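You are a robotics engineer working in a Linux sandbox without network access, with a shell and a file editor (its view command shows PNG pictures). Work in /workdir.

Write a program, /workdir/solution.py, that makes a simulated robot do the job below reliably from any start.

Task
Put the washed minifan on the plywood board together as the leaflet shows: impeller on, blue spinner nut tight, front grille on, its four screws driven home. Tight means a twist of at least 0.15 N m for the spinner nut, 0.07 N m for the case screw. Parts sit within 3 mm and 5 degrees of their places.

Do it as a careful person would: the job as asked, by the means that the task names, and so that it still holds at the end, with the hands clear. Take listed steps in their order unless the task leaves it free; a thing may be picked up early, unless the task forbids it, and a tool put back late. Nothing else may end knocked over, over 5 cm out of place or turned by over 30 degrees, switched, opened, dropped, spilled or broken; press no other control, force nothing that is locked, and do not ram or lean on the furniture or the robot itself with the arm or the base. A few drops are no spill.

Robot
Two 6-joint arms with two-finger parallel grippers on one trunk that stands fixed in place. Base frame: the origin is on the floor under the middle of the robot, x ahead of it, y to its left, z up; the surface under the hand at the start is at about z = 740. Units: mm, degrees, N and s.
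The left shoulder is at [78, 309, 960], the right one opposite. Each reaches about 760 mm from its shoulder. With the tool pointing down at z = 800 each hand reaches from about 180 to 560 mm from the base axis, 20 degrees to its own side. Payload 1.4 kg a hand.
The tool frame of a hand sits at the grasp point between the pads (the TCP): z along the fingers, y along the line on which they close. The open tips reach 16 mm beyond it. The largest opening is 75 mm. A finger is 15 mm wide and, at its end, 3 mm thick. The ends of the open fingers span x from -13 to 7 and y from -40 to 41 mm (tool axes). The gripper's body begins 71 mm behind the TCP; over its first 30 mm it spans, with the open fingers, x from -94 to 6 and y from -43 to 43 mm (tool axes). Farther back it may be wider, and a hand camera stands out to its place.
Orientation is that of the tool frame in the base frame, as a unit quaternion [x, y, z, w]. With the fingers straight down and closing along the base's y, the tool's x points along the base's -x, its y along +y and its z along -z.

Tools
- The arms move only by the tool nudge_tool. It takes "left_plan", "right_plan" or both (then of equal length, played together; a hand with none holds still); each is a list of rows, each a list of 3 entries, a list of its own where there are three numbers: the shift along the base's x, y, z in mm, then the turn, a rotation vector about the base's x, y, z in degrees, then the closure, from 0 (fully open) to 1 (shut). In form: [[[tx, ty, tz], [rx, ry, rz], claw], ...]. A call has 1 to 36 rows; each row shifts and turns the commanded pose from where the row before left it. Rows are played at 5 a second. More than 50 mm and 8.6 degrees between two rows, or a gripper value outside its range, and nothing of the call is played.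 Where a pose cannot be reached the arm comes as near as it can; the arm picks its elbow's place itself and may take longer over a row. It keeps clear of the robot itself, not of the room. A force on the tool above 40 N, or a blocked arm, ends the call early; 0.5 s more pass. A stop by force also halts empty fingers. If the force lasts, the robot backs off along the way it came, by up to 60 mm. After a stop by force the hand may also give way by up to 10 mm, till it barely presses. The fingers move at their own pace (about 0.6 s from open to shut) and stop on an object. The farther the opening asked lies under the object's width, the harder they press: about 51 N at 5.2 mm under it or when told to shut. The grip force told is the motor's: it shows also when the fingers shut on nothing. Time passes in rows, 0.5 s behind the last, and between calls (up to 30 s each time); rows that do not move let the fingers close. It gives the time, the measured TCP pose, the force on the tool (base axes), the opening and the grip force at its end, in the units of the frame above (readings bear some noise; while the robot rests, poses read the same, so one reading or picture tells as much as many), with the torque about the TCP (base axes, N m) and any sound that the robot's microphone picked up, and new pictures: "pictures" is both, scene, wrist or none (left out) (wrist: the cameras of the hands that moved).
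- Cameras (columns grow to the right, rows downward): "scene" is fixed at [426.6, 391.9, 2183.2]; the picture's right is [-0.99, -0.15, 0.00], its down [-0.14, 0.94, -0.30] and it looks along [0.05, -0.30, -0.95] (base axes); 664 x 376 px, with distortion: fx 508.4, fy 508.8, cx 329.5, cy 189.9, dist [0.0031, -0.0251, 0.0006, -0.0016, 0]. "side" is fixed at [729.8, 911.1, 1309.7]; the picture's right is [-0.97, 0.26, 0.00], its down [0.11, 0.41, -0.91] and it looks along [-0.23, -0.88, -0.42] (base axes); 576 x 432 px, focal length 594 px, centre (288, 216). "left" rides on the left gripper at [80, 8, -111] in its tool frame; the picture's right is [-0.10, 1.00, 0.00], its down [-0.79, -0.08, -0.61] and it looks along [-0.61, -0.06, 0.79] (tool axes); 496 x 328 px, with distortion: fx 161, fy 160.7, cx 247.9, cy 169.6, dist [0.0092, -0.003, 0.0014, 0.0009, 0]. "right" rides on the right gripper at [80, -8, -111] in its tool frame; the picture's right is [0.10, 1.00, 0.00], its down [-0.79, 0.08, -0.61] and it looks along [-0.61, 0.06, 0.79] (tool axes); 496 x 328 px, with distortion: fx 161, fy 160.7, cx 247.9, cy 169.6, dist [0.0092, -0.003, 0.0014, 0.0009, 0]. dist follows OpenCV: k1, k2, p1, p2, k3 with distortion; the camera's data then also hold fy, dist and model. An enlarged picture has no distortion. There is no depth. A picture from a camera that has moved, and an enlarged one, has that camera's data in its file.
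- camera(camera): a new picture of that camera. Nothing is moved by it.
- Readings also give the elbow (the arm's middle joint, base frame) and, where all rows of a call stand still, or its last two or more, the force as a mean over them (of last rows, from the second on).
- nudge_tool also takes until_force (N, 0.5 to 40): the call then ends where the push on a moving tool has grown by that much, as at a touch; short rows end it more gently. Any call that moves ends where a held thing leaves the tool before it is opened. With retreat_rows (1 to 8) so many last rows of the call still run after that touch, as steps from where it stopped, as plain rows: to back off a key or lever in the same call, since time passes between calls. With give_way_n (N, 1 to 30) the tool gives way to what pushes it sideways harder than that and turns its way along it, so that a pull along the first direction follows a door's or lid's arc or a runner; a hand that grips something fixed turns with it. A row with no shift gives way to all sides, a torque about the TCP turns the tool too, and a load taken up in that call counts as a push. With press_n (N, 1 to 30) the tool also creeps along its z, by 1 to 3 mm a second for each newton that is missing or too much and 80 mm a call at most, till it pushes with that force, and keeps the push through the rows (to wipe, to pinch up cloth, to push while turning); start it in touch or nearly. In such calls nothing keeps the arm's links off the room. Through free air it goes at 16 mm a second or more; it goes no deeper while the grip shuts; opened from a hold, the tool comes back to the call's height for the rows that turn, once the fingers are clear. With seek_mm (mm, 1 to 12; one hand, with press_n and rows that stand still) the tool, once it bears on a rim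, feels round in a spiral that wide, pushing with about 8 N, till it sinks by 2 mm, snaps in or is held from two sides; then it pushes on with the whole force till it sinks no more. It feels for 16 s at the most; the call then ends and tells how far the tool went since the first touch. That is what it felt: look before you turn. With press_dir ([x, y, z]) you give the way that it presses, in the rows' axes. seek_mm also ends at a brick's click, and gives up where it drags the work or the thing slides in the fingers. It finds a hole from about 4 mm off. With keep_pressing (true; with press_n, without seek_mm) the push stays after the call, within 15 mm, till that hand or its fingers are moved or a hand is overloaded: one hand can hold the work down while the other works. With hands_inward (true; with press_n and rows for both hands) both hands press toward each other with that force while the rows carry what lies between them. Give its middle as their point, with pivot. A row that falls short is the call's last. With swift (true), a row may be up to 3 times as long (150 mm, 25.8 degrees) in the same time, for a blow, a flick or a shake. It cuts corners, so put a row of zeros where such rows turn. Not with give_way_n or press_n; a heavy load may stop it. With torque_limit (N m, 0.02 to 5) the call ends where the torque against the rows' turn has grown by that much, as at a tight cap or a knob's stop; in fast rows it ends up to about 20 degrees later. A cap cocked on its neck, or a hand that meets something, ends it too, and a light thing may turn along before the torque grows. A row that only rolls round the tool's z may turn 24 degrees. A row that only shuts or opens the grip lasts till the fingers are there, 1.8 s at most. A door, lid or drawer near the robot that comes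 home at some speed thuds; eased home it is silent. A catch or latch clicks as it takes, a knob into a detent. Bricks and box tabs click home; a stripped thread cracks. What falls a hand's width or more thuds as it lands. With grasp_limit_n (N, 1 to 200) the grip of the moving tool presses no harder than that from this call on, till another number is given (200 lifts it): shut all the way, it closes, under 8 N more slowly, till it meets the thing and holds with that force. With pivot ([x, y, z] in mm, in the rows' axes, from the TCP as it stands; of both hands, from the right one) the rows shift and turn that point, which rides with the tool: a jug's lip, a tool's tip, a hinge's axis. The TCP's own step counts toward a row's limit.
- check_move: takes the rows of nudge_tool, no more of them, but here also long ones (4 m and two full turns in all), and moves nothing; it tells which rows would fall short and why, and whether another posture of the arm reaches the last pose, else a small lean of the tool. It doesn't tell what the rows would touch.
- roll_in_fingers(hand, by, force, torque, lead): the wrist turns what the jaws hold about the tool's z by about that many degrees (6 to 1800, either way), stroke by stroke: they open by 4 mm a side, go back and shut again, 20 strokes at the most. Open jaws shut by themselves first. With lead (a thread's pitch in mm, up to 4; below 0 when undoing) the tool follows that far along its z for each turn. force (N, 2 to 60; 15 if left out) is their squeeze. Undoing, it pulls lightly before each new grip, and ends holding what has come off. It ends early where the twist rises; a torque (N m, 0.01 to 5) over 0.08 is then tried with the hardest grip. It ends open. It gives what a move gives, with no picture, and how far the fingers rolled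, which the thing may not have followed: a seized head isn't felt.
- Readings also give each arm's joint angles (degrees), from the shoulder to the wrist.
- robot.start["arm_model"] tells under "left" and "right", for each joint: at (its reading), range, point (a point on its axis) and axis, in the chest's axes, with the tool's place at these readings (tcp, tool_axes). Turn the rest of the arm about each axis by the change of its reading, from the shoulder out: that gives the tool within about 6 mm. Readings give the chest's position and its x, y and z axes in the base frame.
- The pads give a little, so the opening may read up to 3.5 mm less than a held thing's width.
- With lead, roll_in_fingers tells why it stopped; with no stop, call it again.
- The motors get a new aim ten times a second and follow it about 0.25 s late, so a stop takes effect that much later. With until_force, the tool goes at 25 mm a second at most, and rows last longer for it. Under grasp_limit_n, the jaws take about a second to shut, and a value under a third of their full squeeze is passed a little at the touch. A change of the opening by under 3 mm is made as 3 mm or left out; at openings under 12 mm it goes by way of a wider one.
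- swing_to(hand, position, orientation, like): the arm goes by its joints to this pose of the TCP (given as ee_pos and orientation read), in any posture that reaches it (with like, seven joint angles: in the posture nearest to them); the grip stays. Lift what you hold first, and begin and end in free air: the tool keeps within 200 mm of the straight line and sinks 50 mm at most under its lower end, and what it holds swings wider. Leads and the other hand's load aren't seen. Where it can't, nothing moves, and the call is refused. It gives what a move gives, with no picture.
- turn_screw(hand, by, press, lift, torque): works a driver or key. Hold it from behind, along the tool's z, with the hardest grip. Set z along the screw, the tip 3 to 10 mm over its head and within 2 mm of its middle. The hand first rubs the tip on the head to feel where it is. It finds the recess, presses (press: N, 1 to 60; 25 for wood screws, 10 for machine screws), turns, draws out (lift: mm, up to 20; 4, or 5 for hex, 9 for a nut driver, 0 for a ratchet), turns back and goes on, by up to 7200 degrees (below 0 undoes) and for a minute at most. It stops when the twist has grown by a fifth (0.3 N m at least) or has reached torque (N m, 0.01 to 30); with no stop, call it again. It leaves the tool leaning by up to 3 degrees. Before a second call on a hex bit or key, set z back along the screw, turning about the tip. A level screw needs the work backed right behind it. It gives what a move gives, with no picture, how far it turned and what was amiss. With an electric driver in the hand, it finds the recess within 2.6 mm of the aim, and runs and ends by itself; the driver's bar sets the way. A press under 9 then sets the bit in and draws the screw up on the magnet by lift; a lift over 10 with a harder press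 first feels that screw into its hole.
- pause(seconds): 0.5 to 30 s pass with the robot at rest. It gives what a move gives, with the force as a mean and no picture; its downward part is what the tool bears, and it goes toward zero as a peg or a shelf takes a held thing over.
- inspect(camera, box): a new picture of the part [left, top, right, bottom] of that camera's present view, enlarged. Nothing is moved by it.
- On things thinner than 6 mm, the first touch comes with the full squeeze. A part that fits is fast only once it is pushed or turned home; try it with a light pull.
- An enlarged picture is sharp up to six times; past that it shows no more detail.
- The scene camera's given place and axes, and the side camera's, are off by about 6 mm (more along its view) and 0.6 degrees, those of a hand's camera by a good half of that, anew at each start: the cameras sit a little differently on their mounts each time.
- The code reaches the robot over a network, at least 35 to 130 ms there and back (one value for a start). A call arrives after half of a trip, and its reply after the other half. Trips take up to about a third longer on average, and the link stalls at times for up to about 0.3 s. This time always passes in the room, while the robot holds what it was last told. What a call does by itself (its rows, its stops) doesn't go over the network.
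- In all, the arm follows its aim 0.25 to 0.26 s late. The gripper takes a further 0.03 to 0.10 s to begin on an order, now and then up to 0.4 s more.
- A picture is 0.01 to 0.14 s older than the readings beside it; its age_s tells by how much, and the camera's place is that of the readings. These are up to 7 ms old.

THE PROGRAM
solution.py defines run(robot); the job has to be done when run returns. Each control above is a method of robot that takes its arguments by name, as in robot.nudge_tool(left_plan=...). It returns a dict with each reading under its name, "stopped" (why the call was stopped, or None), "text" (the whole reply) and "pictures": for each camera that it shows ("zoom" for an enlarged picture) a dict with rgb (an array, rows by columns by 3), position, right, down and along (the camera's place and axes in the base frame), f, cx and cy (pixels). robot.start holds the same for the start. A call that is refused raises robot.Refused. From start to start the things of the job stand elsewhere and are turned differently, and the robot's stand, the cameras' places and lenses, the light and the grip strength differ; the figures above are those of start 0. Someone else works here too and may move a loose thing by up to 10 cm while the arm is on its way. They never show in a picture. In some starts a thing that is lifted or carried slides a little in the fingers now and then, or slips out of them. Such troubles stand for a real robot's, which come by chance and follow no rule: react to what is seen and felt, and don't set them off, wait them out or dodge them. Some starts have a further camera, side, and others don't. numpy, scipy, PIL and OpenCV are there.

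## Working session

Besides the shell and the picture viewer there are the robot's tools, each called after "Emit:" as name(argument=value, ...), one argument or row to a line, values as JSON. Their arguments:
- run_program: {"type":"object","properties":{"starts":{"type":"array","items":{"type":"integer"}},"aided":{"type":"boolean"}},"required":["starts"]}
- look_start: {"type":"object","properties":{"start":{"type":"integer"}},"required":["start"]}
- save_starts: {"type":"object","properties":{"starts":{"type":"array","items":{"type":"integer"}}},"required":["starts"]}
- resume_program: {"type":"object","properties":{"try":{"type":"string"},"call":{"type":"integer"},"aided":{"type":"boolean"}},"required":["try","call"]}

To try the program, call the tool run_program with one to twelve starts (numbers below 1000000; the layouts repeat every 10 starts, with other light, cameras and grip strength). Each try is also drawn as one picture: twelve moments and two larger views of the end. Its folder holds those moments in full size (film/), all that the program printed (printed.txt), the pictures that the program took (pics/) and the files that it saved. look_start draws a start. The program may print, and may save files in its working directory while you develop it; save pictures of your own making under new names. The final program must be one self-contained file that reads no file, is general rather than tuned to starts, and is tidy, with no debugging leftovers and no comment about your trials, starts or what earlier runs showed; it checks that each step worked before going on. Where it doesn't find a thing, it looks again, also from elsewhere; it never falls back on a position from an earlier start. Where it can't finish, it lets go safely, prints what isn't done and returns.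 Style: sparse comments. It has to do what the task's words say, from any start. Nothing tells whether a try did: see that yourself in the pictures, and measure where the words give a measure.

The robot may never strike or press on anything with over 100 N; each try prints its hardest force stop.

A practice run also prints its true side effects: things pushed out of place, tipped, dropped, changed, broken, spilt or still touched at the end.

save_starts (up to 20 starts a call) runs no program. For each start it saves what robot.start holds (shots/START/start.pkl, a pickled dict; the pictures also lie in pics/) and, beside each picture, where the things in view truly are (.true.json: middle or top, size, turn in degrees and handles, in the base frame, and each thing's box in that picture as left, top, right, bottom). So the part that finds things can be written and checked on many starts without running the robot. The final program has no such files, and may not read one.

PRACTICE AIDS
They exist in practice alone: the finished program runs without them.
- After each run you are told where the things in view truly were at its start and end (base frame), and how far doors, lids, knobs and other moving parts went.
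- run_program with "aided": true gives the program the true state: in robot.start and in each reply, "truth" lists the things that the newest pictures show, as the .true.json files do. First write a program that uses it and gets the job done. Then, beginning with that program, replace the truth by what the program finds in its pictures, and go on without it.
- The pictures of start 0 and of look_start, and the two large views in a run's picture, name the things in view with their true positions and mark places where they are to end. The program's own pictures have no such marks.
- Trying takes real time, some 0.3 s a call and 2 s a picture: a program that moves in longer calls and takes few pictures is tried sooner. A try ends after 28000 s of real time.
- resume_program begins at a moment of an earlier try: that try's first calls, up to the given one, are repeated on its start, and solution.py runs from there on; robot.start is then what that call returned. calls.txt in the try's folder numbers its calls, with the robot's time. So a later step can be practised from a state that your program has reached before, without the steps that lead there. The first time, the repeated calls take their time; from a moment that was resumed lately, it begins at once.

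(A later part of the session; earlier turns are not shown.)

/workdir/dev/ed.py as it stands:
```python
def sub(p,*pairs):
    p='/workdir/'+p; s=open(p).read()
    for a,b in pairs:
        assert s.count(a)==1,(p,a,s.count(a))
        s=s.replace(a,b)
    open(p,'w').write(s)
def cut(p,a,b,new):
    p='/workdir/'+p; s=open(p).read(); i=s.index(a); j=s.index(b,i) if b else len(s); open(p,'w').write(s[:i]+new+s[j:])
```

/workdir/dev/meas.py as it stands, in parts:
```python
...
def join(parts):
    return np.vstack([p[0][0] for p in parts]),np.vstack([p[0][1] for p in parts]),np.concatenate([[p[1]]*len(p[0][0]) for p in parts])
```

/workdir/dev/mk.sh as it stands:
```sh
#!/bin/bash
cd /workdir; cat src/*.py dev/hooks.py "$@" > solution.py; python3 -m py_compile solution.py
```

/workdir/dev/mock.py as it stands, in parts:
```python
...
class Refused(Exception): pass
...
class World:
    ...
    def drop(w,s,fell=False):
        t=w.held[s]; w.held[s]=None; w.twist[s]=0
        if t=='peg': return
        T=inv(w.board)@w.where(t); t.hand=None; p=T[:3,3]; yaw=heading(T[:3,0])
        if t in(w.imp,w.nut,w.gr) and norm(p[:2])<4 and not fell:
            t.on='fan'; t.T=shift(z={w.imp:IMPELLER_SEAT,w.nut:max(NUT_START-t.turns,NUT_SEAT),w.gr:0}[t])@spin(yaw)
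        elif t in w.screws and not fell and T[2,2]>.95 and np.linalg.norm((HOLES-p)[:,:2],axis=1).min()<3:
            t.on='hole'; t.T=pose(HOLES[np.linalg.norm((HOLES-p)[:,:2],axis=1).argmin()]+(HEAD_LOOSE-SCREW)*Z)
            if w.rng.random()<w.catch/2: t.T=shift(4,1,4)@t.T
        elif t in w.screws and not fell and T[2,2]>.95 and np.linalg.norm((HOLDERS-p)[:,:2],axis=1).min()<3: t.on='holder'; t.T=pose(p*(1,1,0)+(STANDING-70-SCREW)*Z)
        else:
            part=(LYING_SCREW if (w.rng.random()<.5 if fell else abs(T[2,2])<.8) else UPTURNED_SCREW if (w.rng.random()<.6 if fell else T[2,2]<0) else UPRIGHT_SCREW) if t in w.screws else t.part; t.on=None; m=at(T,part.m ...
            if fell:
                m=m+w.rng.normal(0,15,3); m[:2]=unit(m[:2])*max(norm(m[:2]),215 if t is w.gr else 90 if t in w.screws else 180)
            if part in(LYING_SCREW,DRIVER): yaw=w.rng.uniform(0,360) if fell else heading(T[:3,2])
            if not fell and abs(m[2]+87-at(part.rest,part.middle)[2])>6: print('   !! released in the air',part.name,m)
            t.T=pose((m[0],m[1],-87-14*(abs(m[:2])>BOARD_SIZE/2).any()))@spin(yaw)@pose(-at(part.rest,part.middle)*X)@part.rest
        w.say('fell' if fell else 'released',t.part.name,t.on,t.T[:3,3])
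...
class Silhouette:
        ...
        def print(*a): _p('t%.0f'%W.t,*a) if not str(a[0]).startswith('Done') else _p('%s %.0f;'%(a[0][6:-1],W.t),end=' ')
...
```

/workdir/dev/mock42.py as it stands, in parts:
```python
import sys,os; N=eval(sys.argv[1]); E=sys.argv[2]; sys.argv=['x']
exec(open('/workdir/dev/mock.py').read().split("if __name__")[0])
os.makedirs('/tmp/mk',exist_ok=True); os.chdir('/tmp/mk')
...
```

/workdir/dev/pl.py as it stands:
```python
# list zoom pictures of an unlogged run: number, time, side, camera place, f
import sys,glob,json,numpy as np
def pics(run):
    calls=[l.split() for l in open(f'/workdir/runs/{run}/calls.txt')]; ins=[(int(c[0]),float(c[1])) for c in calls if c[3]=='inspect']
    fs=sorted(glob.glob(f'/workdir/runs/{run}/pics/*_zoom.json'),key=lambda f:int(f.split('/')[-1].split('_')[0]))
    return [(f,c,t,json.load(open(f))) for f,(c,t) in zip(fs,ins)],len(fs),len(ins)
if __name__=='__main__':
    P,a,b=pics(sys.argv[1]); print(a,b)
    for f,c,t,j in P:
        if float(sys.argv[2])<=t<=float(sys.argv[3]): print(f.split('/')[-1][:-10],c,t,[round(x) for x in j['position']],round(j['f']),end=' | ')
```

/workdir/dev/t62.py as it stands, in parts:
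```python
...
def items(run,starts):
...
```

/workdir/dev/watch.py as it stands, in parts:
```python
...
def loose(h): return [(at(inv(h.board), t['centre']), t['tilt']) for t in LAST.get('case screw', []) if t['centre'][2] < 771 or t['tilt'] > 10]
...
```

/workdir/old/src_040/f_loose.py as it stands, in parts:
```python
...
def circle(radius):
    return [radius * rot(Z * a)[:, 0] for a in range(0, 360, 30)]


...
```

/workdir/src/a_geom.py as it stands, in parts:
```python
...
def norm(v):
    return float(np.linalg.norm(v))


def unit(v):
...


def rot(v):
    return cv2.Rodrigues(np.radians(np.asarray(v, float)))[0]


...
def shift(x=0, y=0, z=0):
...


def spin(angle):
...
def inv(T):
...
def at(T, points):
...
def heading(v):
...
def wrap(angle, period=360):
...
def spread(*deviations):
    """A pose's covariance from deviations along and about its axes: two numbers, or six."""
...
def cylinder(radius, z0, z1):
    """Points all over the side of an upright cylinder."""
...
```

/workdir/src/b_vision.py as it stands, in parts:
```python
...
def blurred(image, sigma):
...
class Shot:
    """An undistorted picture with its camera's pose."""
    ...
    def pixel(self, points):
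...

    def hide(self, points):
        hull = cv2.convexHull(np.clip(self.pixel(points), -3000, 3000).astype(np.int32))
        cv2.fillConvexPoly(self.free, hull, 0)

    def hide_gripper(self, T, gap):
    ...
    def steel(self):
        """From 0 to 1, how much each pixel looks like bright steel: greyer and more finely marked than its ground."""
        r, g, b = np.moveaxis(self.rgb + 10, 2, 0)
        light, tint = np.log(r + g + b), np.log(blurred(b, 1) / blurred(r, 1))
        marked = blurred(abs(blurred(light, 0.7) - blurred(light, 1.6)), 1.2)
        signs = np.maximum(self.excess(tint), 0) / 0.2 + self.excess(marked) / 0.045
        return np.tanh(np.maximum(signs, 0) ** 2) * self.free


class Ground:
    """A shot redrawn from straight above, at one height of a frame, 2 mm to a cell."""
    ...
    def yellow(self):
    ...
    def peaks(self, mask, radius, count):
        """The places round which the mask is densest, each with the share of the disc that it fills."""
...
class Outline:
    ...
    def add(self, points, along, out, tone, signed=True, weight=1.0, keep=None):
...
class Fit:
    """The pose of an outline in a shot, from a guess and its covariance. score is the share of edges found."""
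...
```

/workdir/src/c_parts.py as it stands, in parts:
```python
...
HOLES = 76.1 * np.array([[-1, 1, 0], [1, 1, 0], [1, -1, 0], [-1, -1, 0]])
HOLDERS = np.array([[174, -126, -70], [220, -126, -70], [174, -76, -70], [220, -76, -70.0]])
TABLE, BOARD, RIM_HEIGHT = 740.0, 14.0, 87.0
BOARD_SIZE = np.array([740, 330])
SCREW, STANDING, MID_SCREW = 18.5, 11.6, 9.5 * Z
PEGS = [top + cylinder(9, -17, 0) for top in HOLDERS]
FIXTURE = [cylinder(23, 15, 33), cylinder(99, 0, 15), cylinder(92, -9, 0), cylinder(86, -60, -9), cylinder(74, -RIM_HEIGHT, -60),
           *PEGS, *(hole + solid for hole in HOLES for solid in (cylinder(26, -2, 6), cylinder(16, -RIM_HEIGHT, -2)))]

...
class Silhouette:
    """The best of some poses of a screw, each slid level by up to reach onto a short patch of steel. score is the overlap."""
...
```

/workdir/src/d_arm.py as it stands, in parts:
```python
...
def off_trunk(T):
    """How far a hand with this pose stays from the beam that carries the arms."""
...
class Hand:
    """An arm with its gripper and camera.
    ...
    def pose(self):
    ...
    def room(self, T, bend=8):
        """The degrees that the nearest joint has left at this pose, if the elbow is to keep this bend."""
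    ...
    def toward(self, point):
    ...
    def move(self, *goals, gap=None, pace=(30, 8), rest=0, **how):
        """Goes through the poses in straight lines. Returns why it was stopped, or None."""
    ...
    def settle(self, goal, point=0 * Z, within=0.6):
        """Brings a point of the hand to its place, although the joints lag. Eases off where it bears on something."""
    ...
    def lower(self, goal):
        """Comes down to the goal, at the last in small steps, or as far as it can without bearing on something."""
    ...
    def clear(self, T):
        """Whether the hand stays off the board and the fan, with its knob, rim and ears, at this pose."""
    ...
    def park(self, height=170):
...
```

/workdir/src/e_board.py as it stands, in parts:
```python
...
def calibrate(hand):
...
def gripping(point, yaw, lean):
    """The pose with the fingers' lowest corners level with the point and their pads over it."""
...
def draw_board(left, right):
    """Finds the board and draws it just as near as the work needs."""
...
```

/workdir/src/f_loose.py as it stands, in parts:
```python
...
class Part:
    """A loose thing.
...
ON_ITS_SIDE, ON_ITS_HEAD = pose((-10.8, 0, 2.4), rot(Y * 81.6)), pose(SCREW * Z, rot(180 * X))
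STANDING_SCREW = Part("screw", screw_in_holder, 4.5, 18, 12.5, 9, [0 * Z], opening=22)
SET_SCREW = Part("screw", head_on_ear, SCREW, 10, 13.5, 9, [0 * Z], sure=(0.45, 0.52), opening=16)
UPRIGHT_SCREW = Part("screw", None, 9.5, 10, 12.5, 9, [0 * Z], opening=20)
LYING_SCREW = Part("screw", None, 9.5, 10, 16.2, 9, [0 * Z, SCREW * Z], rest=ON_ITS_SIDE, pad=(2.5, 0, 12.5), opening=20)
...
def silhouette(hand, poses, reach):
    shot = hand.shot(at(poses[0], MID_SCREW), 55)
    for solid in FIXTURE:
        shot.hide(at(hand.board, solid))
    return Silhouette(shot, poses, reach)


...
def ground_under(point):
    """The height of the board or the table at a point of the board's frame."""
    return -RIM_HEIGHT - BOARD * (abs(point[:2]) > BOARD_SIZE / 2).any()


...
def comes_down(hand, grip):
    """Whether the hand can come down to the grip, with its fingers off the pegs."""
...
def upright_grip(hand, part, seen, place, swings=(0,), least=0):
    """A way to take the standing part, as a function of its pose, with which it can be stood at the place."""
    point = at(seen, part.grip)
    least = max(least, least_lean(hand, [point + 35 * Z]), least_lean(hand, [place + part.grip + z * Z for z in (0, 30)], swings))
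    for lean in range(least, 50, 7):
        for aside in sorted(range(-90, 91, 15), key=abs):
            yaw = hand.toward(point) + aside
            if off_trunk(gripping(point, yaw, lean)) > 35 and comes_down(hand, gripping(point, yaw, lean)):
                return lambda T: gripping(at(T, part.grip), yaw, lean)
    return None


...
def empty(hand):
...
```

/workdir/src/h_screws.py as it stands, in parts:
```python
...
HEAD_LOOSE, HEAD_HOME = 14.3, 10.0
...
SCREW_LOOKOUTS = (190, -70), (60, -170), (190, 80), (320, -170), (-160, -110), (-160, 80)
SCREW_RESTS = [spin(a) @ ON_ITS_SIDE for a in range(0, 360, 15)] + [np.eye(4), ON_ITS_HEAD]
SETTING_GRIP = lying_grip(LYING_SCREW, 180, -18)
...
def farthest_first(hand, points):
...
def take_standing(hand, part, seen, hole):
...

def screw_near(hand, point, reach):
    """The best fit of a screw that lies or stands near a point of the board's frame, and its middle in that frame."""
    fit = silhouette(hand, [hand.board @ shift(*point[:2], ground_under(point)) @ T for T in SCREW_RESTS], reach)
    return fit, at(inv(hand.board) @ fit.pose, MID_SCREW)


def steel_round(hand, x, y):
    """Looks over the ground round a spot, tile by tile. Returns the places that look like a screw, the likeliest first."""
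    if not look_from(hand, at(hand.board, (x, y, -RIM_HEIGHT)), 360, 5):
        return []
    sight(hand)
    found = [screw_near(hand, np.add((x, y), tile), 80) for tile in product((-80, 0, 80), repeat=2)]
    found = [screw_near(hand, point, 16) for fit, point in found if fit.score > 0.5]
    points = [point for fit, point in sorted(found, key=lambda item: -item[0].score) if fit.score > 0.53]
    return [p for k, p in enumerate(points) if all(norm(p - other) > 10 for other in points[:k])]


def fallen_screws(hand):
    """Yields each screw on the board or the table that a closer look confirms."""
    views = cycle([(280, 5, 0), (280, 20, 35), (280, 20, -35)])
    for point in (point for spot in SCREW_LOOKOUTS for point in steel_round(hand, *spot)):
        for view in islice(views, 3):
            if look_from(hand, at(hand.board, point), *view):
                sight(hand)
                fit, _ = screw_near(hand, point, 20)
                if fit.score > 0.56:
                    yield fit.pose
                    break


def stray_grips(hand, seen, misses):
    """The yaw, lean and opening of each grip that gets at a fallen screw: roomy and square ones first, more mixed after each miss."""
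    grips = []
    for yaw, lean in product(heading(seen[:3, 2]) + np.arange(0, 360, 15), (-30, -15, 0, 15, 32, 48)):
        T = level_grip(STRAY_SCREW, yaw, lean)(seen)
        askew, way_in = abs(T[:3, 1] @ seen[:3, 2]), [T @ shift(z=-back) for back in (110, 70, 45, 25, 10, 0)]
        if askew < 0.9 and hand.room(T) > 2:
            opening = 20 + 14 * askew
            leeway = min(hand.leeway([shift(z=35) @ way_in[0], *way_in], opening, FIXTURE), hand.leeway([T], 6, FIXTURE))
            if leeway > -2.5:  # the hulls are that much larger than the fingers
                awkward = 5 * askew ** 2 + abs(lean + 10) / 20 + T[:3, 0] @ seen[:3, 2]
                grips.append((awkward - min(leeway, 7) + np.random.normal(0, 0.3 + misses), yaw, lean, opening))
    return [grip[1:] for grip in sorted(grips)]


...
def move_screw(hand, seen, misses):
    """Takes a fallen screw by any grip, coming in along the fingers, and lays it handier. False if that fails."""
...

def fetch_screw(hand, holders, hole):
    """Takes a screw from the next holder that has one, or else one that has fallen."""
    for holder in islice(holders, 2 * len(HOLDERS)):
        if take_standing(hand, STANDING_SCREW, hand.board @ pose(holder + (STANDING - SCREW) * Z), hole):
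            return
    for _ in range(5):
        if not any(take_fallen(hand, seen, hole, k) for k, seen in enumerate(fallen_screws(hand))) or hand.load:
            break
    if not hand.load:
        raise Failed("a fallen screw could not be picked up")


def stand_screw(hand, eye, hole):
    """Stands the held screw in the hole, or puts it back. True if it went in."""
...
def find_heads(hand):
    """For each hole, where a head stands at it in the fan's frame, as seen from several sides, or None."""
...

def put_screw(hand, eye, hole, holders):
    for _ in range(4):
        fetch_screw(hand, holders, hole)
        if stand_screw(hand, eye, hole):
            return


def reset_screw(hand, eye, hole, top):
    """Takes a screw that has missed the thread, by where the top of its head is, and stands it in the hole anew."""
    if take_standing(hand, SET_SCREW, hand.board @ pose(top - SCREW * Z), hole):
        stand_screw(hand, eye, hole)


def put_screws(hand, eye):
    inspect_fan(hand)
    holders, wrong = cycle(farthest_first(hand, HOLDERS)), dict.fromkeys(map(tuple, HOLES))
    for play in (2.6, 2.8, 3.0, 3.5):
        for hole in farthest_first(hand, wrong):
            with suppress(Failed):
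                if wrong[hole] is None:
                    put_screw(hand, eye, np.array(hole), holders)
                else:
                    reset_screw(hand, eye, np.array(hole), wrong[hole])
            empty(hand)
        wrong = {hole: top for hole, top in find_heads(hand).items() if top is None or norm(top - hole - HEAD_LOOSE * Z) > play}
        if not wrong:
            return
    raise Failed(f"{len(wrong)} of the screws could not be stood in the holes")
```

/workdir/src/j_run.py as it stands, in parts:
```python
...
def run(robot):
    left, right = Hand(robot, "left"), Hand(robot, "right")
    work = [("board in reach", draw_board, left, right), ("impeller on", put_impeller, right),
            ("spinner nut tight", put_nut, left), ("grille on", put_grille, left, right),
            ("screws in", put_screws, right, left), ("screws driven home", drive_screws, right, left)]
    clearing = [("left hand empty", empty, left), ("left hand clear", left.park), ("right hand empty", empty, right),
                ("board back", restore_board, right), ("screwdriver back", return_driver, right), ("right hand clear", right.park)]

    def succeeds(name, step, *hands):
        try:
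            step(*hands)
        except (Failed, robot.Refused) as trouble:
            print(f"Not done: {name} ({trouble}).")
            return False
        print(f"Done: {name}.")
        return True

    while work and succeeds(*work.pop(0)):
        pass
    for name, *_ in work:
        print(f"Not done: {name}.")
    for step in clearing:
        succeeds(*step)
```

View /workdir/v/a.png

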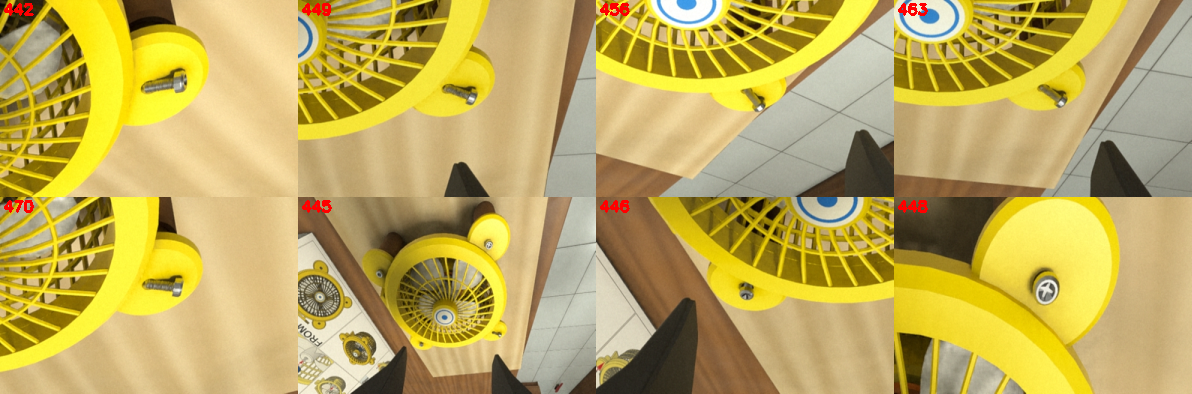

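```bash
cd /workdir; cat > /tmp/ed1.py <<'EOF'
exec(open('dev/ed.py').read())
sub('src/c_parts.py',
("TABLE, BOARD, RIM_HEIGHT = 740.0, 14.0, 87.0","TABLE, BOARD, RIM_HEIGHT, EAR_TOP = 740.0, 14.0, 87.0, 6.0"),
("""FIXTURE = [cylinder(23, 15, 33), cylinder(99, 0, 15), cylinder(92, -9, 0), cylinder(86, -60, -9), cylinder(74, -RIM_HEIGHT, -60),
           *PEGS, *(hole + solid for hole in HOLES for solid in (cylinder(26, -2, 6), cylinder(16, -RIM_HEIGHT, -2)))]""",
"""FIXTURE = [*(cylinder(*size) for size in ((23, 15, 33), (95, 10, 15), (99, 0, 11), (92, -9, 0), (86, -60, -9), (74, -RIM_HEIGHT, -60))),
           *PEGS, *(hole + solid for hole in HOLES for solid in (cylinder(26, -2, EAR_TOP), cylinder(16, -RIM_HEIGHT, -2)))]"""))
sub('src/b_vision.py',
("""    def hide(self, points):
        hull = cv2.convexHull(np.clip(self.pixel(points), -3000, 3000).astype(np.int32))
        cv2.fillConvexPoly(self.free, hull, 0)
""","""    def covered(self, points):
        hull = cv2.convexHull(np.clip(self.pixel(points), -3000, 3000).astype(np.int32))
        return cv2.fillConvexPoly(np.zeros_like(self.free), hull, 1)

    def hide(self, points):
        self.free &= ~self.covered(points)
"""))
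sub('src/f_loose.py',
('screw_in_holder, 4.5, 18, 12.5, 9','screw_in_holder, 4.5, 18, 14, 9'),
('UPRIGHT_SCREW = Part("screw", None, 9.5, 10, 12.5, 9','UPRIGHT_SCREW = Part("screw", None, 9.5, 10, 13.5, 9'),
("""    shot = hand.shot(at(poses[0], MID_SCREW), 55)
    for solid in FIXTURE:
        shot.hide(at(hand.board, solid))
    return Silhouette(shot, poses, reach)
""","""    shot, middle = hand.shot(at(poses[0], MID_SCREW), 55), at(inv(hand.board) @ poses[0], MID_SCREW)
    for solid in FIXTURE:
        if solid[:, 2].max() > middle[2]:
            shot.hide(at(hand.board, solid))
    if middle[2] > 0:
        shot.free &= shot.covered(at(hand.board, HOLES[np.argmax(HOLES @ middle)] + cylinder(24, 0, EAR_TOP + 2)))
    return Silhouette(shot, poses, reach)
"""),
('''    """The height of the board or the table at a point of the board's frame."""
    return -RIM_HEIGHT - BOARD''','''    """The height of the ear, the board or the table under a point of the board's frame."""
    return EAR_TOP if point[2] > 0 else -RIM_HEIGHT - BOARD'''),
("""    for lean in range(least, 50, 7):
        for aside in sorted(range(-90, 91, 15), key=abs):
            yaw = hand.toward(point) + aside
            if off_trunk(gripping(point, yaw, lean)) > 35 and comes_down(hand, gripping(point, yaw, lean)):
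                return lambda T: gripping(at(T, part.grip), yaw, lean)
    return None
""","""    grips = [(hand.toward(point) + aside, lean) for lean in range(least, 50, 7) for aside in sorted(range(-90, 91, 15), key=abs)]
    if part is SET_SCREW:  # there is no room for a finger between it and the rim
        grips.sort(key=lambda grip: max(abs(wrap(grip[0] - heading(point - hand.board[:3, 3]), 180)), 20))
    for yaw, lean in grips:
        if off_trunk(gripping(point, yaw, lean)) > 35 and comes_down(hand, gripping(point, yaw, lean)):
            return lambda T: gripping(at(T, part.grip), yaw, lean)
    return None
"""))
sub('src/h_screws.py',
("""    found = [screw_near(hand, np.add((x, y), tile), 80) for tile in product((-80, 0, 80), repeat=2)]""",
"""    found = [screw_near(hand, np.array([x + dx, y + dy, -RIM_HEIGHT]), 80) for dx, dy in product((-80, 0, 80), repeat=2)]"""),
('''def fallen_screws(hand):
    """Yields each screw on the board or the table that a closer look confirms."""
    views = cycle([(280, 5, 0), (280, 20, 35), (280, 20, -35)])
    for point in (point for spot in SCREW_LOOKOUTS for point in steel_round(hand, *spot)):
''','''def screws_at(hand, points):
    """Yields the pose of a screw for each of the points at which a close look shows one."""
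    views = cycle([(280, 5, 0), (280, 20, 35), (280, 20, -35)])
    for point in points:
'''),
('''def stray_grips(hand, seen, misses):''','''def fallen_screws(hand):
    return screws_at(hand, (point for spot in SCREW_LOOKOUTS for point in steel_round(hand, *spot)))


def stray_grips(hand, seen, misses):'''),
('''def screw_near(hand, point, reach):''','''def take_set(hand, top, hole):
    return top is not None and take_standing(hand, SET_SCREW, hand.board @ pose(top - SCREW * Z), hole)


def screw_near(hand, point, reach):'''),
('''def fetch_screw(hand, holders, hole):
    """Takes a screw from the next holder that has one, or else one that has fallen."""
    for holder in islice(holders, 2 * len(HOLDERS)):
        if take_standing(hand, STANDING_SCREW, hand.board @ pose(holder + (STANDING - SCREW) * Z), hole):
            return
''','''def clear_ear(hand, hole):
    """Moves a screw that has fallen on the hole's ear to the board."""
    for misses, seen in enumerate(screws_at(hand, 4 * [hole + EAR_TOP * Z])):
        in_hole = abs(seen[2, 2]) > 0.7 and norm((at(inv(hand.board) @ seen, MID_SCREW) - hole)[:2]) < 9
        if in_hole or move_screw(hand, seen, misses):
            return


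def fetch_screw(hand, holders, hole):
    """Takes a screw from the next holder that has one, or else one that has fallen.

    One that is picked up lying can be stood only in the holes on the hand's side, so these give theirs to the others.
    """
    for holder in islice(holders, 2 * len(HOLDERS)):
        if take_standing(hand, STANDING_SCREW, hand.board @ pose(holder + (STANDING - SCREW) * Z), hole):
            return
    if hole[0] < 0 and any(take_set(hand, top, hole) for other, top in sorted(find_heads(hand).items()) if other[0] > 0):
        return
'''),
('''        if stand_screw(hand, eye, hole):
            return


def reset_screw''','''        if stand_screw(hand, eye, hole) or find_heads(hand)[tuple(hole)] is not None:
            return
        clear_ear(hand, hole)


def reset_screw'''),
('''    if take_standing(hand, SET_SCREW, hand.board @ pose(top - SCREW * Z), hole):
        stand_screw''','''    if take_set(hand, top, hole):
        stand_screw'''),
('''    for play in (2.6, 2.8, 3.0, 3.5):''','''    for play in (2.6, 2.8, 2.8, 3.0, 3.2, 3.5):'''),
('''        if not wrong:
            return
    raise''','''        if not wrong:
            return
        for hole in (hole for hole, top in wrong.items() if top is None):
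            clear_ear(hand, np.array(hole))
    raise'''))
EOF
python3 /tmp/ed1.py; python3 dev/names.py
cat > dev/t110.py <<'EOF'
# offline: find a screw on an ear in the pictures of unlogged runs
import sys,glob,json
sys.path.insert(0,'/workdir/dev'); from pl import pics
for f in sorted(glob.glob('/workdir/src/*.py')): exec(compile(open(f).read(),f,'exec'))
np.set_printoptions(precision=1,suppress=True,linewidth=170)
def shot(p):
    j=dict(p[3]); j['rgb']=cv2.imread(p[0][:-4]+'png')[...,::-1]; return Shot(j)
class H:
    def shot(s,*a): s.last=shot(s.p); return s.last
run=sys.argv[1]; P,_,_=pics(run); ims=[]; yaw=float(sys.argv[2])
for k,p in enumerate(P):
    if float(sys.argv[3])<p[2]<float(sys.argv[4]) and 265<p[3]['f']<290 and all(q[3]['position']==p[3]['position'] for q in P[k:k+5]) and k+5<=len(P):
        s=shot(p); g=Ground(s,shift(480,-50,841),5,300,300); (c,_),=g.peaks(g.yellow(),100,1)
        fit=max((Fit(s,grille,shift(480+c[0],-50+c[1],841)@spin(yaw+a),spread(12,12,12,4,4,6),24) for a in(0,-12,12)),key=lambda f:f.score)
        fit=Fit(s,grille,fit.pose,spread(4,2),8); B=fit.pose; L=pose(B[:3,3],rot(Z*heading(B[:3,0])))@inv(B)
        h=H(); h.board=L@B; out=[]
        for hole,q in zip(HOLES,P[k+1:k+5]):
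            j=dict(q[3]); C=L@shot(q).camera; j.update(position=C[:3,3],right=C[:3,0],down=C[:3,1],along=C[:3,2]); h.p=(q[0],0,0,j)
            f,m=screw_near(h,hole+6*Z,20); out.append('%.2f %s z%.0f h%.0f'%(f.score,(m-hole)[:2],f.pose[2,2],heading((inv(h.board)@f.pose)[:3,2])))
            im=h.last.rgb[...,::-1].copy(); im*=(.5+.5*h.last.free)[...,None]; st=np.dstack(3*[f.steel*255])
            for u in h.last.pixel(at(f.pose,np.vstack([cylinder(2.5,0,1),cylinder(4.5,14,18)]))): cv2.circle(im,tuple(int(x) for x in np.round(u)),0,(0,0,255))
            c=h.last.pixel(at(h.board,hole+6*Z)); ims.append(np.hstack([cv2.getRectSubPix(x.astype(np.uint8),(160,160),tuple(map(float,c))) for x in(im,st)]))
        print(p[0].split('/')[-1][:3],'%.2f'%fit.score,' | '.join(out))
cv2.imwrite('/workdir/v/a.png',np.vstack([np.hstack(ims[i:i+4]) for i in range(0,min(len(ims),20),4)]))
EOF
python3 dev/t110.py 042_start111 -110 565 590; python3 dev/t110.py 042_start110 -110 720 800
```

```text
unused local step in slopes
unused local zero in slopes
unused local radius in circle
unused local ring in cylinder
unused local g in lambda
unused local b in lambda
unused local g in lambda
unused local gap in gripper_hulls
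unused local solids in leeway
unused local ground in find_board
unused local doubt in search
unused local shot in search
unused local place in upright_grip
unused local pose_at in arc
unused local point in screw_near
unused local proud in find_heads
unused local play in put_screws
longest line 136
438 0.77 0.59 [ 0.3 -5. ] z0 h105 | 0.63 [-0.2 -5. ] z0 h90 | 0.65 [ 0.2 -0.1] z-1 h-90 | 0.70 [-1.1 -7.6] z0 h-105
445 0.51 0.00 [-1.4 -0. ] z0 h-0 | 0.00 [-1.4  0. ] z0 h-0 | 0.00 [-1.4  0. ] z0 h-0 | 0.00 [-1.4  0. ] z0 h-0
452 0.53 0.00 [-1.4 -0. ] z0 h-0 | 0.68 [-4.7  1.3] z0 h-30 | 0.32 [-1.6  6. ] z0 h15 | 0.50 [-3.9 -8.5] z0 h150
459 0.53 0.00 [-1.4 -0. ] z0 h0 | 0.64 [ 10.2 -20.1] z0 h-15 | 0.51 [4.2 6.5] z-1 h-90 | 0.28 [-13.8  12.6] z0 h30
466 0.79 0.56 [-3.2  2. ] z-1 h-90 | 0.62 [-1.5 -5.2] z0 h75 | 0.77 [-0.2 -0.1] z-1 h-90 | 0.67 [-0.1 -7.6] z0 h-105
604 0.79 0.57 [-2.6  2.4] z-1 h-90 | 0.61 [  0.9 -12.1] z1 h78 | 0.64 [ 0.2 -0.3] z-1 h-90 | 0.72 [ 4.6 -2.3] z0 h165
611 0.49 0.00 [-1.4  0. ] z0 h-0 | 0.00 [-1.4  0. ] z0 h-0 | 0.00 [-1.4  0. ] z0 h-0 | 0.00 [-1.4  0. ] z0 h-0
618 0.54 0.42 [14. 13.] z0 h30 | 0.68 [-5.3  1.6] z0 h-30 | 0.35 [1.7 4.2] z0 h135 | 0.51 [ 5.5 -6.5] z0 h165
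626 0.54 0.00 [-1.4  0. ] z0 h-0 | 0.60 [ 10.7 -19.7] z0 h-30 | 0.46 [-0.5  4.3] z0 h30 | 0.36 [-12.3  16.8] z0 h-0
633 0.51 0.14 [-0.5 19.4] z0 h-135 | 0.49 [ 11.  -20.3] z0 h-15 | 0.33 [1.6 4.8] z0 h-120 | 0.52 [-12.1 -15.1] z0 h105
```

View /workdir/v/a.png

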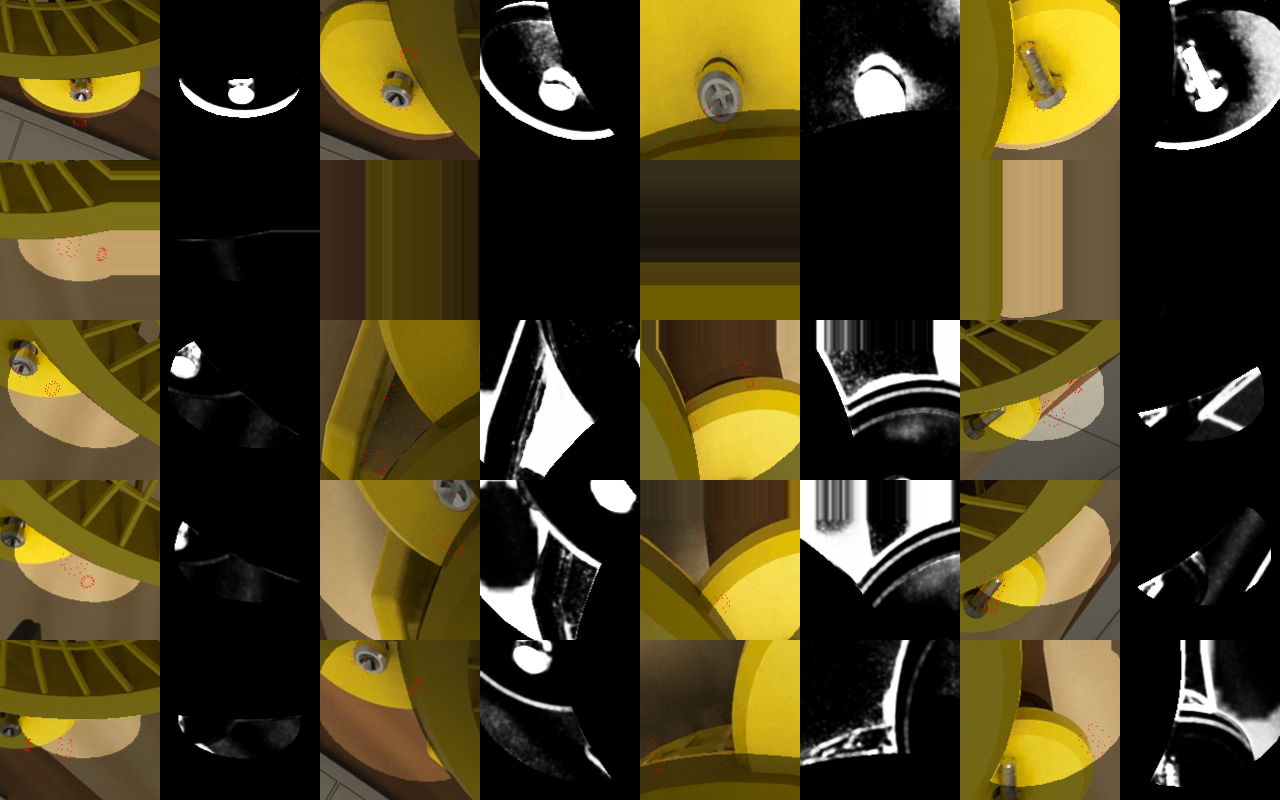

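```bash
cd /workdir; cat > /tmp/ed1.py <<'EOF'
exec(open('dev/ed.py').read())
sub('src/b_vision.py',("np.log(blurred(b, 1) / blurred(r, 1))","np.log(np.maximum(blurred(b, 1) / blurred(r, 1), 0.33))"))
sub('src/f_loose.py',("HOLES[np.argmax(HOLES @ middle)] + cylinder(24, 0, EAR_TOP + 2)","HOLES[np.argmax(HOLES @ middle)] + EAR_TOP * Z + circle(23)"))
sub('dev/t110.py',("Fit(s,grille,shift(480+c[0],-50+c[1],841)@spin(yaw+a),spread(12,12,12,4,4,6),24) for a in(0,-12,12))","Fit(s,grille,shift(480+c[0]+d[0],-50+c[1]+d[1],841)@spin(yaw+a),spread(12,12,12,4,4,6),24) for a in(0,-12,12) for d in [0*Z]+circle(25,5))"))
EOF
python3 /tmp/ed1.py; python3 dev/pl.py 042_start103 600 720 | tr '|' '\n' | awk '$NF>260 && $NF<290' | head -6;  python3 dev/t110.py 042_start111 -110 565 590; python3 dev/t110.py 042_start110 -110 720 800; cp v/a.png v/b.png; python3 dev/t110.py 042_start103 -100 600 700 | head -5; python3 -c "
import cv2,numpy as np
a,b=cv2.imread('v/a.png'),cv2.imread('v/b.png'); n=min(len(a),len(b)); cv2.imwrite('v/a.png',np.hstack([a[:n,640:960],b[:n,960:]]))"
```

```text
 512 465 627.3 [212, -498, 984] 278 
 544 497 652.6 [280, 3, 1070] 276 
 552 504 656.9 [327, -116, 1090] 279 
 559 511 661.1 [422, -210, 1078] 276 
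 566 518 664.5 [360, -178, 1076] 274 
 573 525 668.8 [285, -64, 1072] 273 
438 0.76 0.63 [-3.7  4.8] z0 h-60 | 0.65 [ 0.1 -5.8] z0 h90 | 0.78 [0.1 0.1] z-1 h-90 | 0.72 [-1.5 -7.6] z0 h-120
445 0.81 0.66 [ 4.4 -0.3] z0 h180 | 0.62 [ 4.5 -6.7] z1 h180 | 0.73 [5.  0.2] z1 h180 | 0.71 [-0.3 -7.2] z0 h-120
452 0.82 0.63 [12.4 -0.7] z1 h-90 | 0.75 [-0.4 -0.6] z-1 h-90 | 0.59 [5.9 6.3] z1 h-90 | 0.66 [ 0.8 -4.6] z0 h-105
459 0.80 0.67 [ 4.6 -0.4] z0 h180 | 0.67 [-5.6 -0.4] z0 h-0 | 0.61 [6.6 3.1] z1 h0 | 0.67 [ 0.8 -5.7] z0 h-105
466 0.79 0.64 [-5.7  2.9] z0 h-30 | 0.59 [ 0.2 -6.1] z0 h90 | 0.75 [-0.3 -0.1] z-1 h-90 | 0.70 [-0.9 -7.4] z0 h-120
604 0.79 0.61 [-5.3  4.3] z0 h-45 | 0.65 [  0.9 -13.1] z1 h78 | 0.78 [-0.5 -0. ] z-1 h-90 | 0.66 [ 4.9 -2.5] z0 h165
611 0.80 0.68 [ 4.2 -0.3] z0 h180 | 0.63 [ 4.4 -6.6] z1 h180 | 0.76 [4.3 0.2] z1 h180 | 0.69 [ 5.  -2.4] z0 h165
618 0.54 0.37 [12.2 14.1] z0 h15 | 0.67 [-5.8  1.7] z0 h-30 | 0.35 [1.7 4.2] z0 h135 | 0.53 [-9.  -6.1] z0 h-0
626 0.54 0.00 [-1.4  0. ] z0 h-0 | 0.17 [ 11.8 -18.8] z0 h-150 | 0.45 [-0.6  4.1] z0 h30 | 0.24 [-9.5 15.4] z0 h-0
633 0.81 0.63 [-6.3  3. ] z0 h-30 | 0.60 [-3.   4.1] z0 h-60 | 0.74 [-0.3 -0.4] z-1 h-90 | 0.69 [10.9 -3.7] z1 h6
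544 0.81 0.65 [ 1.1 -6.3] z0 h105 | 0.62 [-0.3 -6.3] z0 h90 | 0.16 [-4.3 -1.1] z0 h-30 | 0.59 [ 2.9 -7. ] z1 h-90
552 0.80 0.62 [ 3.9 -3. ] z0 h150 | 0.60 [-0.1 -6.4] z0 h90 | 0.21 [-0.6 -0.6] z-1 h-90 | 0.56 [-5.6  0.6] z0 h-15
559 0.83 0.66 [ 4.4 -0.2] z0 h180 | 0.60 [-0.6  0.1] z-1 h-90 | 0.20 [1.1 3.5] z0 h-60 | 0.64 [ 4.1 -0. ] z0 h-165
566 0.79 0.65 [-6.3  2.4] z0 h-30 | 0.59 [-3.2  4.7] z0 h-60 | 0.23 [ 1.2 -0.4] z-1 h-90 | 0.60 [ 3.7 -0.1] z0 h-165
573 0.81 0.62 [-4.2  5.2] z0 h-60 | 0.63 [-0.1 -6.4] z0 h90 | 0.16 [-0.7 -1.8] z-1 h-90 | 0.55 [ 5.9 -6.4] z1 h0
```

View /workdir/v/a.png

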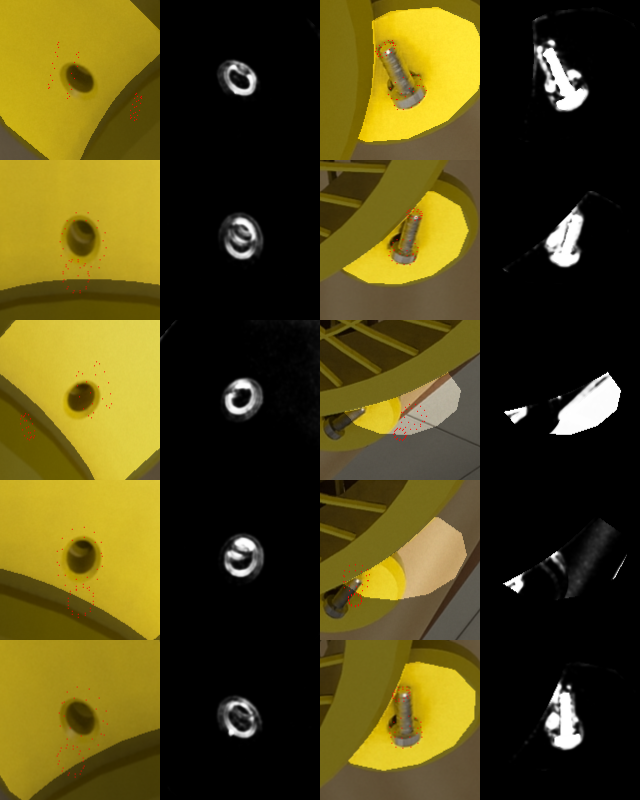

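```bash
cd /workdir; cat > /tmp/ed1.py <<'EOF'
exec(open('dev/ed.py').read())
sub('src/h_screws.py',
("SCREW_RESTS = [spin(a) @ ON_ITS_SIDE for a in range(0, 360, 15)] + [np.eye(4), ON_ITS_HEAD]","LYING_WAYS = [spin(a) @ ON_ITS_SIDE for a in range(0, 360, 15)]"),
('''    fit = silhouette(hand, [hand.board @ shift(*point[:2], ground_under(point)) @ T for T in SCREW_RESTS], reach)''',
'''    rests = LYING_WAYS if point[2] > 0 else [*LYING_WAYS, np.eye(4), ON_ITS_HEAD]
    fit = silhouette(hand, [hand.board @ shift(*point[:2], ground_under(point)) @ T for T in rests], reach)'''),
('''    """Moves a screw that has fallen on the hole's ear to the board."""
    for misses, seen in enumerate(screws_at(hand, 4 * [hole + EAR_TOP * Z])):
        in_hole = abs(seen[2, 2]) > 0.7 and norm((at(inv(hand.board) @ seen, MID_SCREW) - hole)[:2]) < 9
        if in_hole or move_screw(hand, seen, misses):
            return
''','''    """If a screw lies on the ear of this empty hole, moves it to the board."""
    for misses in range(4):
        seen = next(screws_at(hand, [hole + EAR_TOP * Z]), None)
        if seen is None or move_screw(hand, seen, misses):
            return
'''),
('''def put_screw(hand, eye, hole, holders):
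    for _ in range(4):
        fetch_screw(hand, holders, hole)
''','''def put_screw(hand, eye, hole, holders, again):
    for attempt in range(4):
        if attempt or again:
            clear_ear(hand, hole)
        fetch_screw(hand, holders, hole)
'''),
('''            return
        clear_ear(hand, hole)


def reset''','''            return


def reset'''),
('''    for play in (2.6, 2.8, 2.8, 3.0, 3.2, 3.5):''','''    for again, play in enumerate((2.6, 2.8, 2.8, 3.0, 3.2, 3.5)):'''),
("put_screw(hand, eye, np.array(hole), holders)","put_screw(hand, eye, np.array(hole), holders, again)"),
('''        for hole in (hole for hole, top in wrong.items() if top is None):
            clear_ear(hand, np.array(hole))
''',''))
sub('dev/mock.py',
("""        else:
            part=(LYING_SCREW if""","""        elif t in w.screws and np.linalg.norm((HOLES-p)[:,:2],axis=1).min()<22:
            t.on=None; t.T=pose(HOLES[np.linalg.norm((HOLES-p)[:,:2],axis=1).argmin()]*1.04+6*Z)@spin(w.rng.uniform(0,360))@pose(-at(ON_ITS_SIDE,MID_SCREW)*X)@ON_ITS_SIDE
        else:
            part=(LYING_SCREW if"""))
EOF
python3 /tmp/ed1.py; cat dev/mock42.py
cat > dev/e43.py <<'EOF'
_run = run
_travel = Hand.travel
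def _dtravel(s, goal, height=80, gap=None):
    if s.robot.last.get('time', 0) > LIMIT[0]: LIMIT[0] += 200; raise s.robot.Refused('time')
    return _travel(s, goal, height, gap)
Hand.travel = _dtravel
LIMIT = [1020]
def mend(hand, eye):
    holders = iter([])
    for play in (2.6, 2.8, 2.8, 3.0, 3.2, 3.5):
        wrong = {hole: top for hole, top in find_heads(hand).items() if top is None or norm(top - hole - HEAD_LOOSE * Z) > play}
        if not wrong:
            return print('mended', now(hand))
        for hole in farthest_first(hand, wrong):
            try:
                if wrong[hole] is None: put_screw(hand, eye, np.array(hole), holders, 1)
                else: reset_screw(hand, eye, np.array(hole), wrong[hole])
            except Failed as e: print('failed', e)
            empty(hand)
def run(robot):
    robot = Spy(robot); rng = np.random.default_rng(int(abs(sum(robot.start['pictures']['scene']['position'])) * 10))
    left, right = Hand(robot, "left"), Hand(robot, "right")
    def attempt(f, *a):
        try: f(*a); return True
        except Failed as e: print('failed', f.__name__, e); return False
    def spoil(hole):
        if not take_set(right, hole + HEAD_LOOSE * Z, hole): return print('no retake')
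        s = right.load; h = right; out = unit(hole)
        # lay it over on the ear by leaning the hand
        p = at(h.board, hole + rng.uniform(0, 7) * out + rng.uniform(-6, 6) * np.cross(Z, out) + 7.5 * Z)
        T0 = h.pose @ s.held
        for _ in range(100):
            T = pose(p, rot(rng.uniform(17, 22) * rot(Z * rng.uniform(0, 360)) @ X) @ T0[:3, :3]) @ inv(s.held)
            if h.room(T) > 6 and h.clear(T): break
        h.move(shift(z=12) @ T, pace=(6, 4), rest=1); h.settle(shift(z=8) @ T); h.lower(T); h.load = None
        h.move(gap=22, rest=2); h.move(shift(z=45) @ h.pose, pace=(8, 4)); h.shot(); log('>> DROPPED on ear', hole, loose(h))
    try:
        draw_board(left, right)
        attempt(put_impeller, right); empty(right); right.park(); calibrate(left)
        if attempt(put_grille, left, right) and attempt(put_screws, right, left):
            print('screws in', now(right))
            hole = HOLES[rng.choice([0, 0, 1, 1, 2, 3, 3, 3])]; print('hole', hole)
            attempt(spoil, hole); attempt(mend, right, left)
    except robot.Refused as e: print('refused', e)
    empty(left); left.park(); empty(right); attempt(return_board, right); right.park()
EOF
(OMP_NUM_THREADS=1 timeout 500 python3 dev/mock42.py 3 e43 2>&1 | tail -25 | cut -c1-220) & (OMP_NUM_THREADS=1 timeout 500 python3 dev/mock42.py 6 e43 2>&1 | tail -25 | cut -c1-220 > /tmp/m2) ; wait; cat /tmp/m2
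```

```text
import sys,os; N=eval(sys.argv[1]); E=sys.argv[2]; sys.argv=['x']
exec(open('/workdir/dev/mock.py').read().split("if __name__")[0])
os.makedirs('/tmp/mk',exist_ok=True); os.chdir('/tmp/mk')
for f in ('hooks','watch',E): exec(compile(open('/workdir/dev/%s.py'%f).read(),f,'exec'))
W=World(N,verbose=False); run(W); print(W.t,[round(float(t.T[2,3]),1) for t in W.things])
screws in t299
hole [76.1 76.1  0. ]
mended t450
486.54999999999274 [-41.0, -87.0, 0.0, -80.0, -4.2, -4.2, -4.2, -4.2]
screws in t296
hole [76.1 76.1  0. ]
mended t440
473.24999999999295 [-41.0, -87.0, 0.0, -80.0, -4.2, -4.2, -4.2, -4.2]
```

```bash
cd /workdir; grep -n "^>>" /tmp/mk/log.txt | tail -32 | cut -c1-170; sed -i 's/elif t in w.screws and not fell and T\[2,2\]>.95 and np.linalg.norm((HOLES-p)\[:,:2\],axis=1).min()<3:/elif t in w.screws and not fell and T[2,2]>.97 and np.linalg.norm((HOLES-p)[:,:2],axis=1).min()<3:/' dev/mock.py; (OMP_NUM_THREADS=1 timeout 500 python3 dev/mock42.py 1 e43 2>&1 | tail -25 | cut -c1-220) & (OMP_NUM_THREADS=1 timeout 500 python3 dev/mock42.py 4 e43 2>&1 | tail -25 | cut -c1-220 > /tmp/m2) ; wait; cat /tmp/m2
```

```text
169:>> stand_screw t211 True []
179:>> seize t223 screw True 7.5 [ 9.67 -0.   29.29]
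186:>> showerr find_tip TypeError("'NoneType' object is not subscriptable")
189:>> showerr find_tip TypeError("'NoneType' object is not subscriptable")
190:>> correct 0.26 [-0.16  0.03 14.41] [ 9.64  0.23 29.4 ] [-0.44  0.   -0.9 ]
191:>> hover t236 [-0.16  0.03 14.41]
193:>> showerr set_in TypeError("'NoneType' object is not subscriptable")
211:>> showerr find_tip TypeError("'NoneType' object is not subscriptable")
214:>> showerr find_tip TypeError("'NoneType' object is not subscriptable")
215:>> correct 0.22 [-0.1  -0.07 14.44] [ 9.68  0.21 29.35] [-0.44  0.   -0.9 ]
216:>> hover t270 [-0.1  -0.07 14.44]
218:>> showerr set_in TypeError("'NoneType' object is not subscriptable")
223:>> stand_scr    f069_grille #215 travel t284.6 r at [  2.89 -84.11 165.32] err [0. 0. 0.] [ 0. -0.  0.] F [0 0 0] M [0, 0, 0] gap 75.0 0  
245:>> seize t308 screw True 7.5 [ 9.45 -0.   28.84]
278:>> find_heads t342 [(array([-0. , -0. , 14.3]), []), (None, []), (array([ 0. ,  0. , 14.3]), []), (array([ 0. , -0. , 14.3]), [])]
282:>> stray_grips 0 27 [(-15, -15, 23), (-15, 0, 23), (-15, -30, 23), (-30, -15, 26)]
301:>> lay t381 screw
302:>> move_screw t381 True TRUE []
318:>> steel_round t391 190 -70 [array([230.65, -15.96, -83.21])] TRUE []
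331:>> seize t405 screw True 7.5 [17.01 -0.   19.7 ]
332:>> take_fallen t405 True True [230.65 -15.95 -83.21] 0.1
340:>> showerr find_tip TypeError("'NoneType' object is not subscriptable")
345:>> showerr find_tip TypeError("'NoneType' object is not subscriptable")
346:>> correct 0.05 [-0.02 -0.02 14.53] [16.98  0.04 19.7 ] [-0.9   0.   -0.44]
347:>> hover t423 [-0.02 -0.02 14.53]
349:>> showerr set_in TypeError("'NoneType' object is not subscriptable")
354:>> stand_screw t435 True []
373:>> find_heads t450 [(array([-0. , -0. , 14.3]), []), (array([-0. ,  0. , 14.3]), []), (array([ 0. ,  0. , 14.3]), []), (array([ 0. , -0. , 14.3]), [])]
396:>> slide_board t481 [-154.02  112.47   -0.  ] [610.43 110.07 841.  ] -95.00691066278074 [('motor cag', [])]
397:>> return_board t481 call 416
401:>> slide_board t468 [-107.71   98.9    -0.  ] [621.61  22.8  841.  ] -105.08719374042444 [('motor cag', [])]
402:>> return_board t468 call 409
screws in t311
hole [ 76.1 -76.1   0. ]
mended t458
486.1999999999926 [-41.0, -87.0, 0.0, -80.0, -4.2, -4.2, -4.2, -4.2]
screws in t313
hole [-76.1 -76.1   0. ]
mended t553
584.4000000000052 [-41.0, -87.0, 0.0, -80.0, -4.2, -4.2, -4.2, -4.2]
```

```bash
cd /workdir; dev/mk.sh dev/watch.py dev/e43.py; wc solution.py
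```

```text
  2178  13966 106080 solution.py
```

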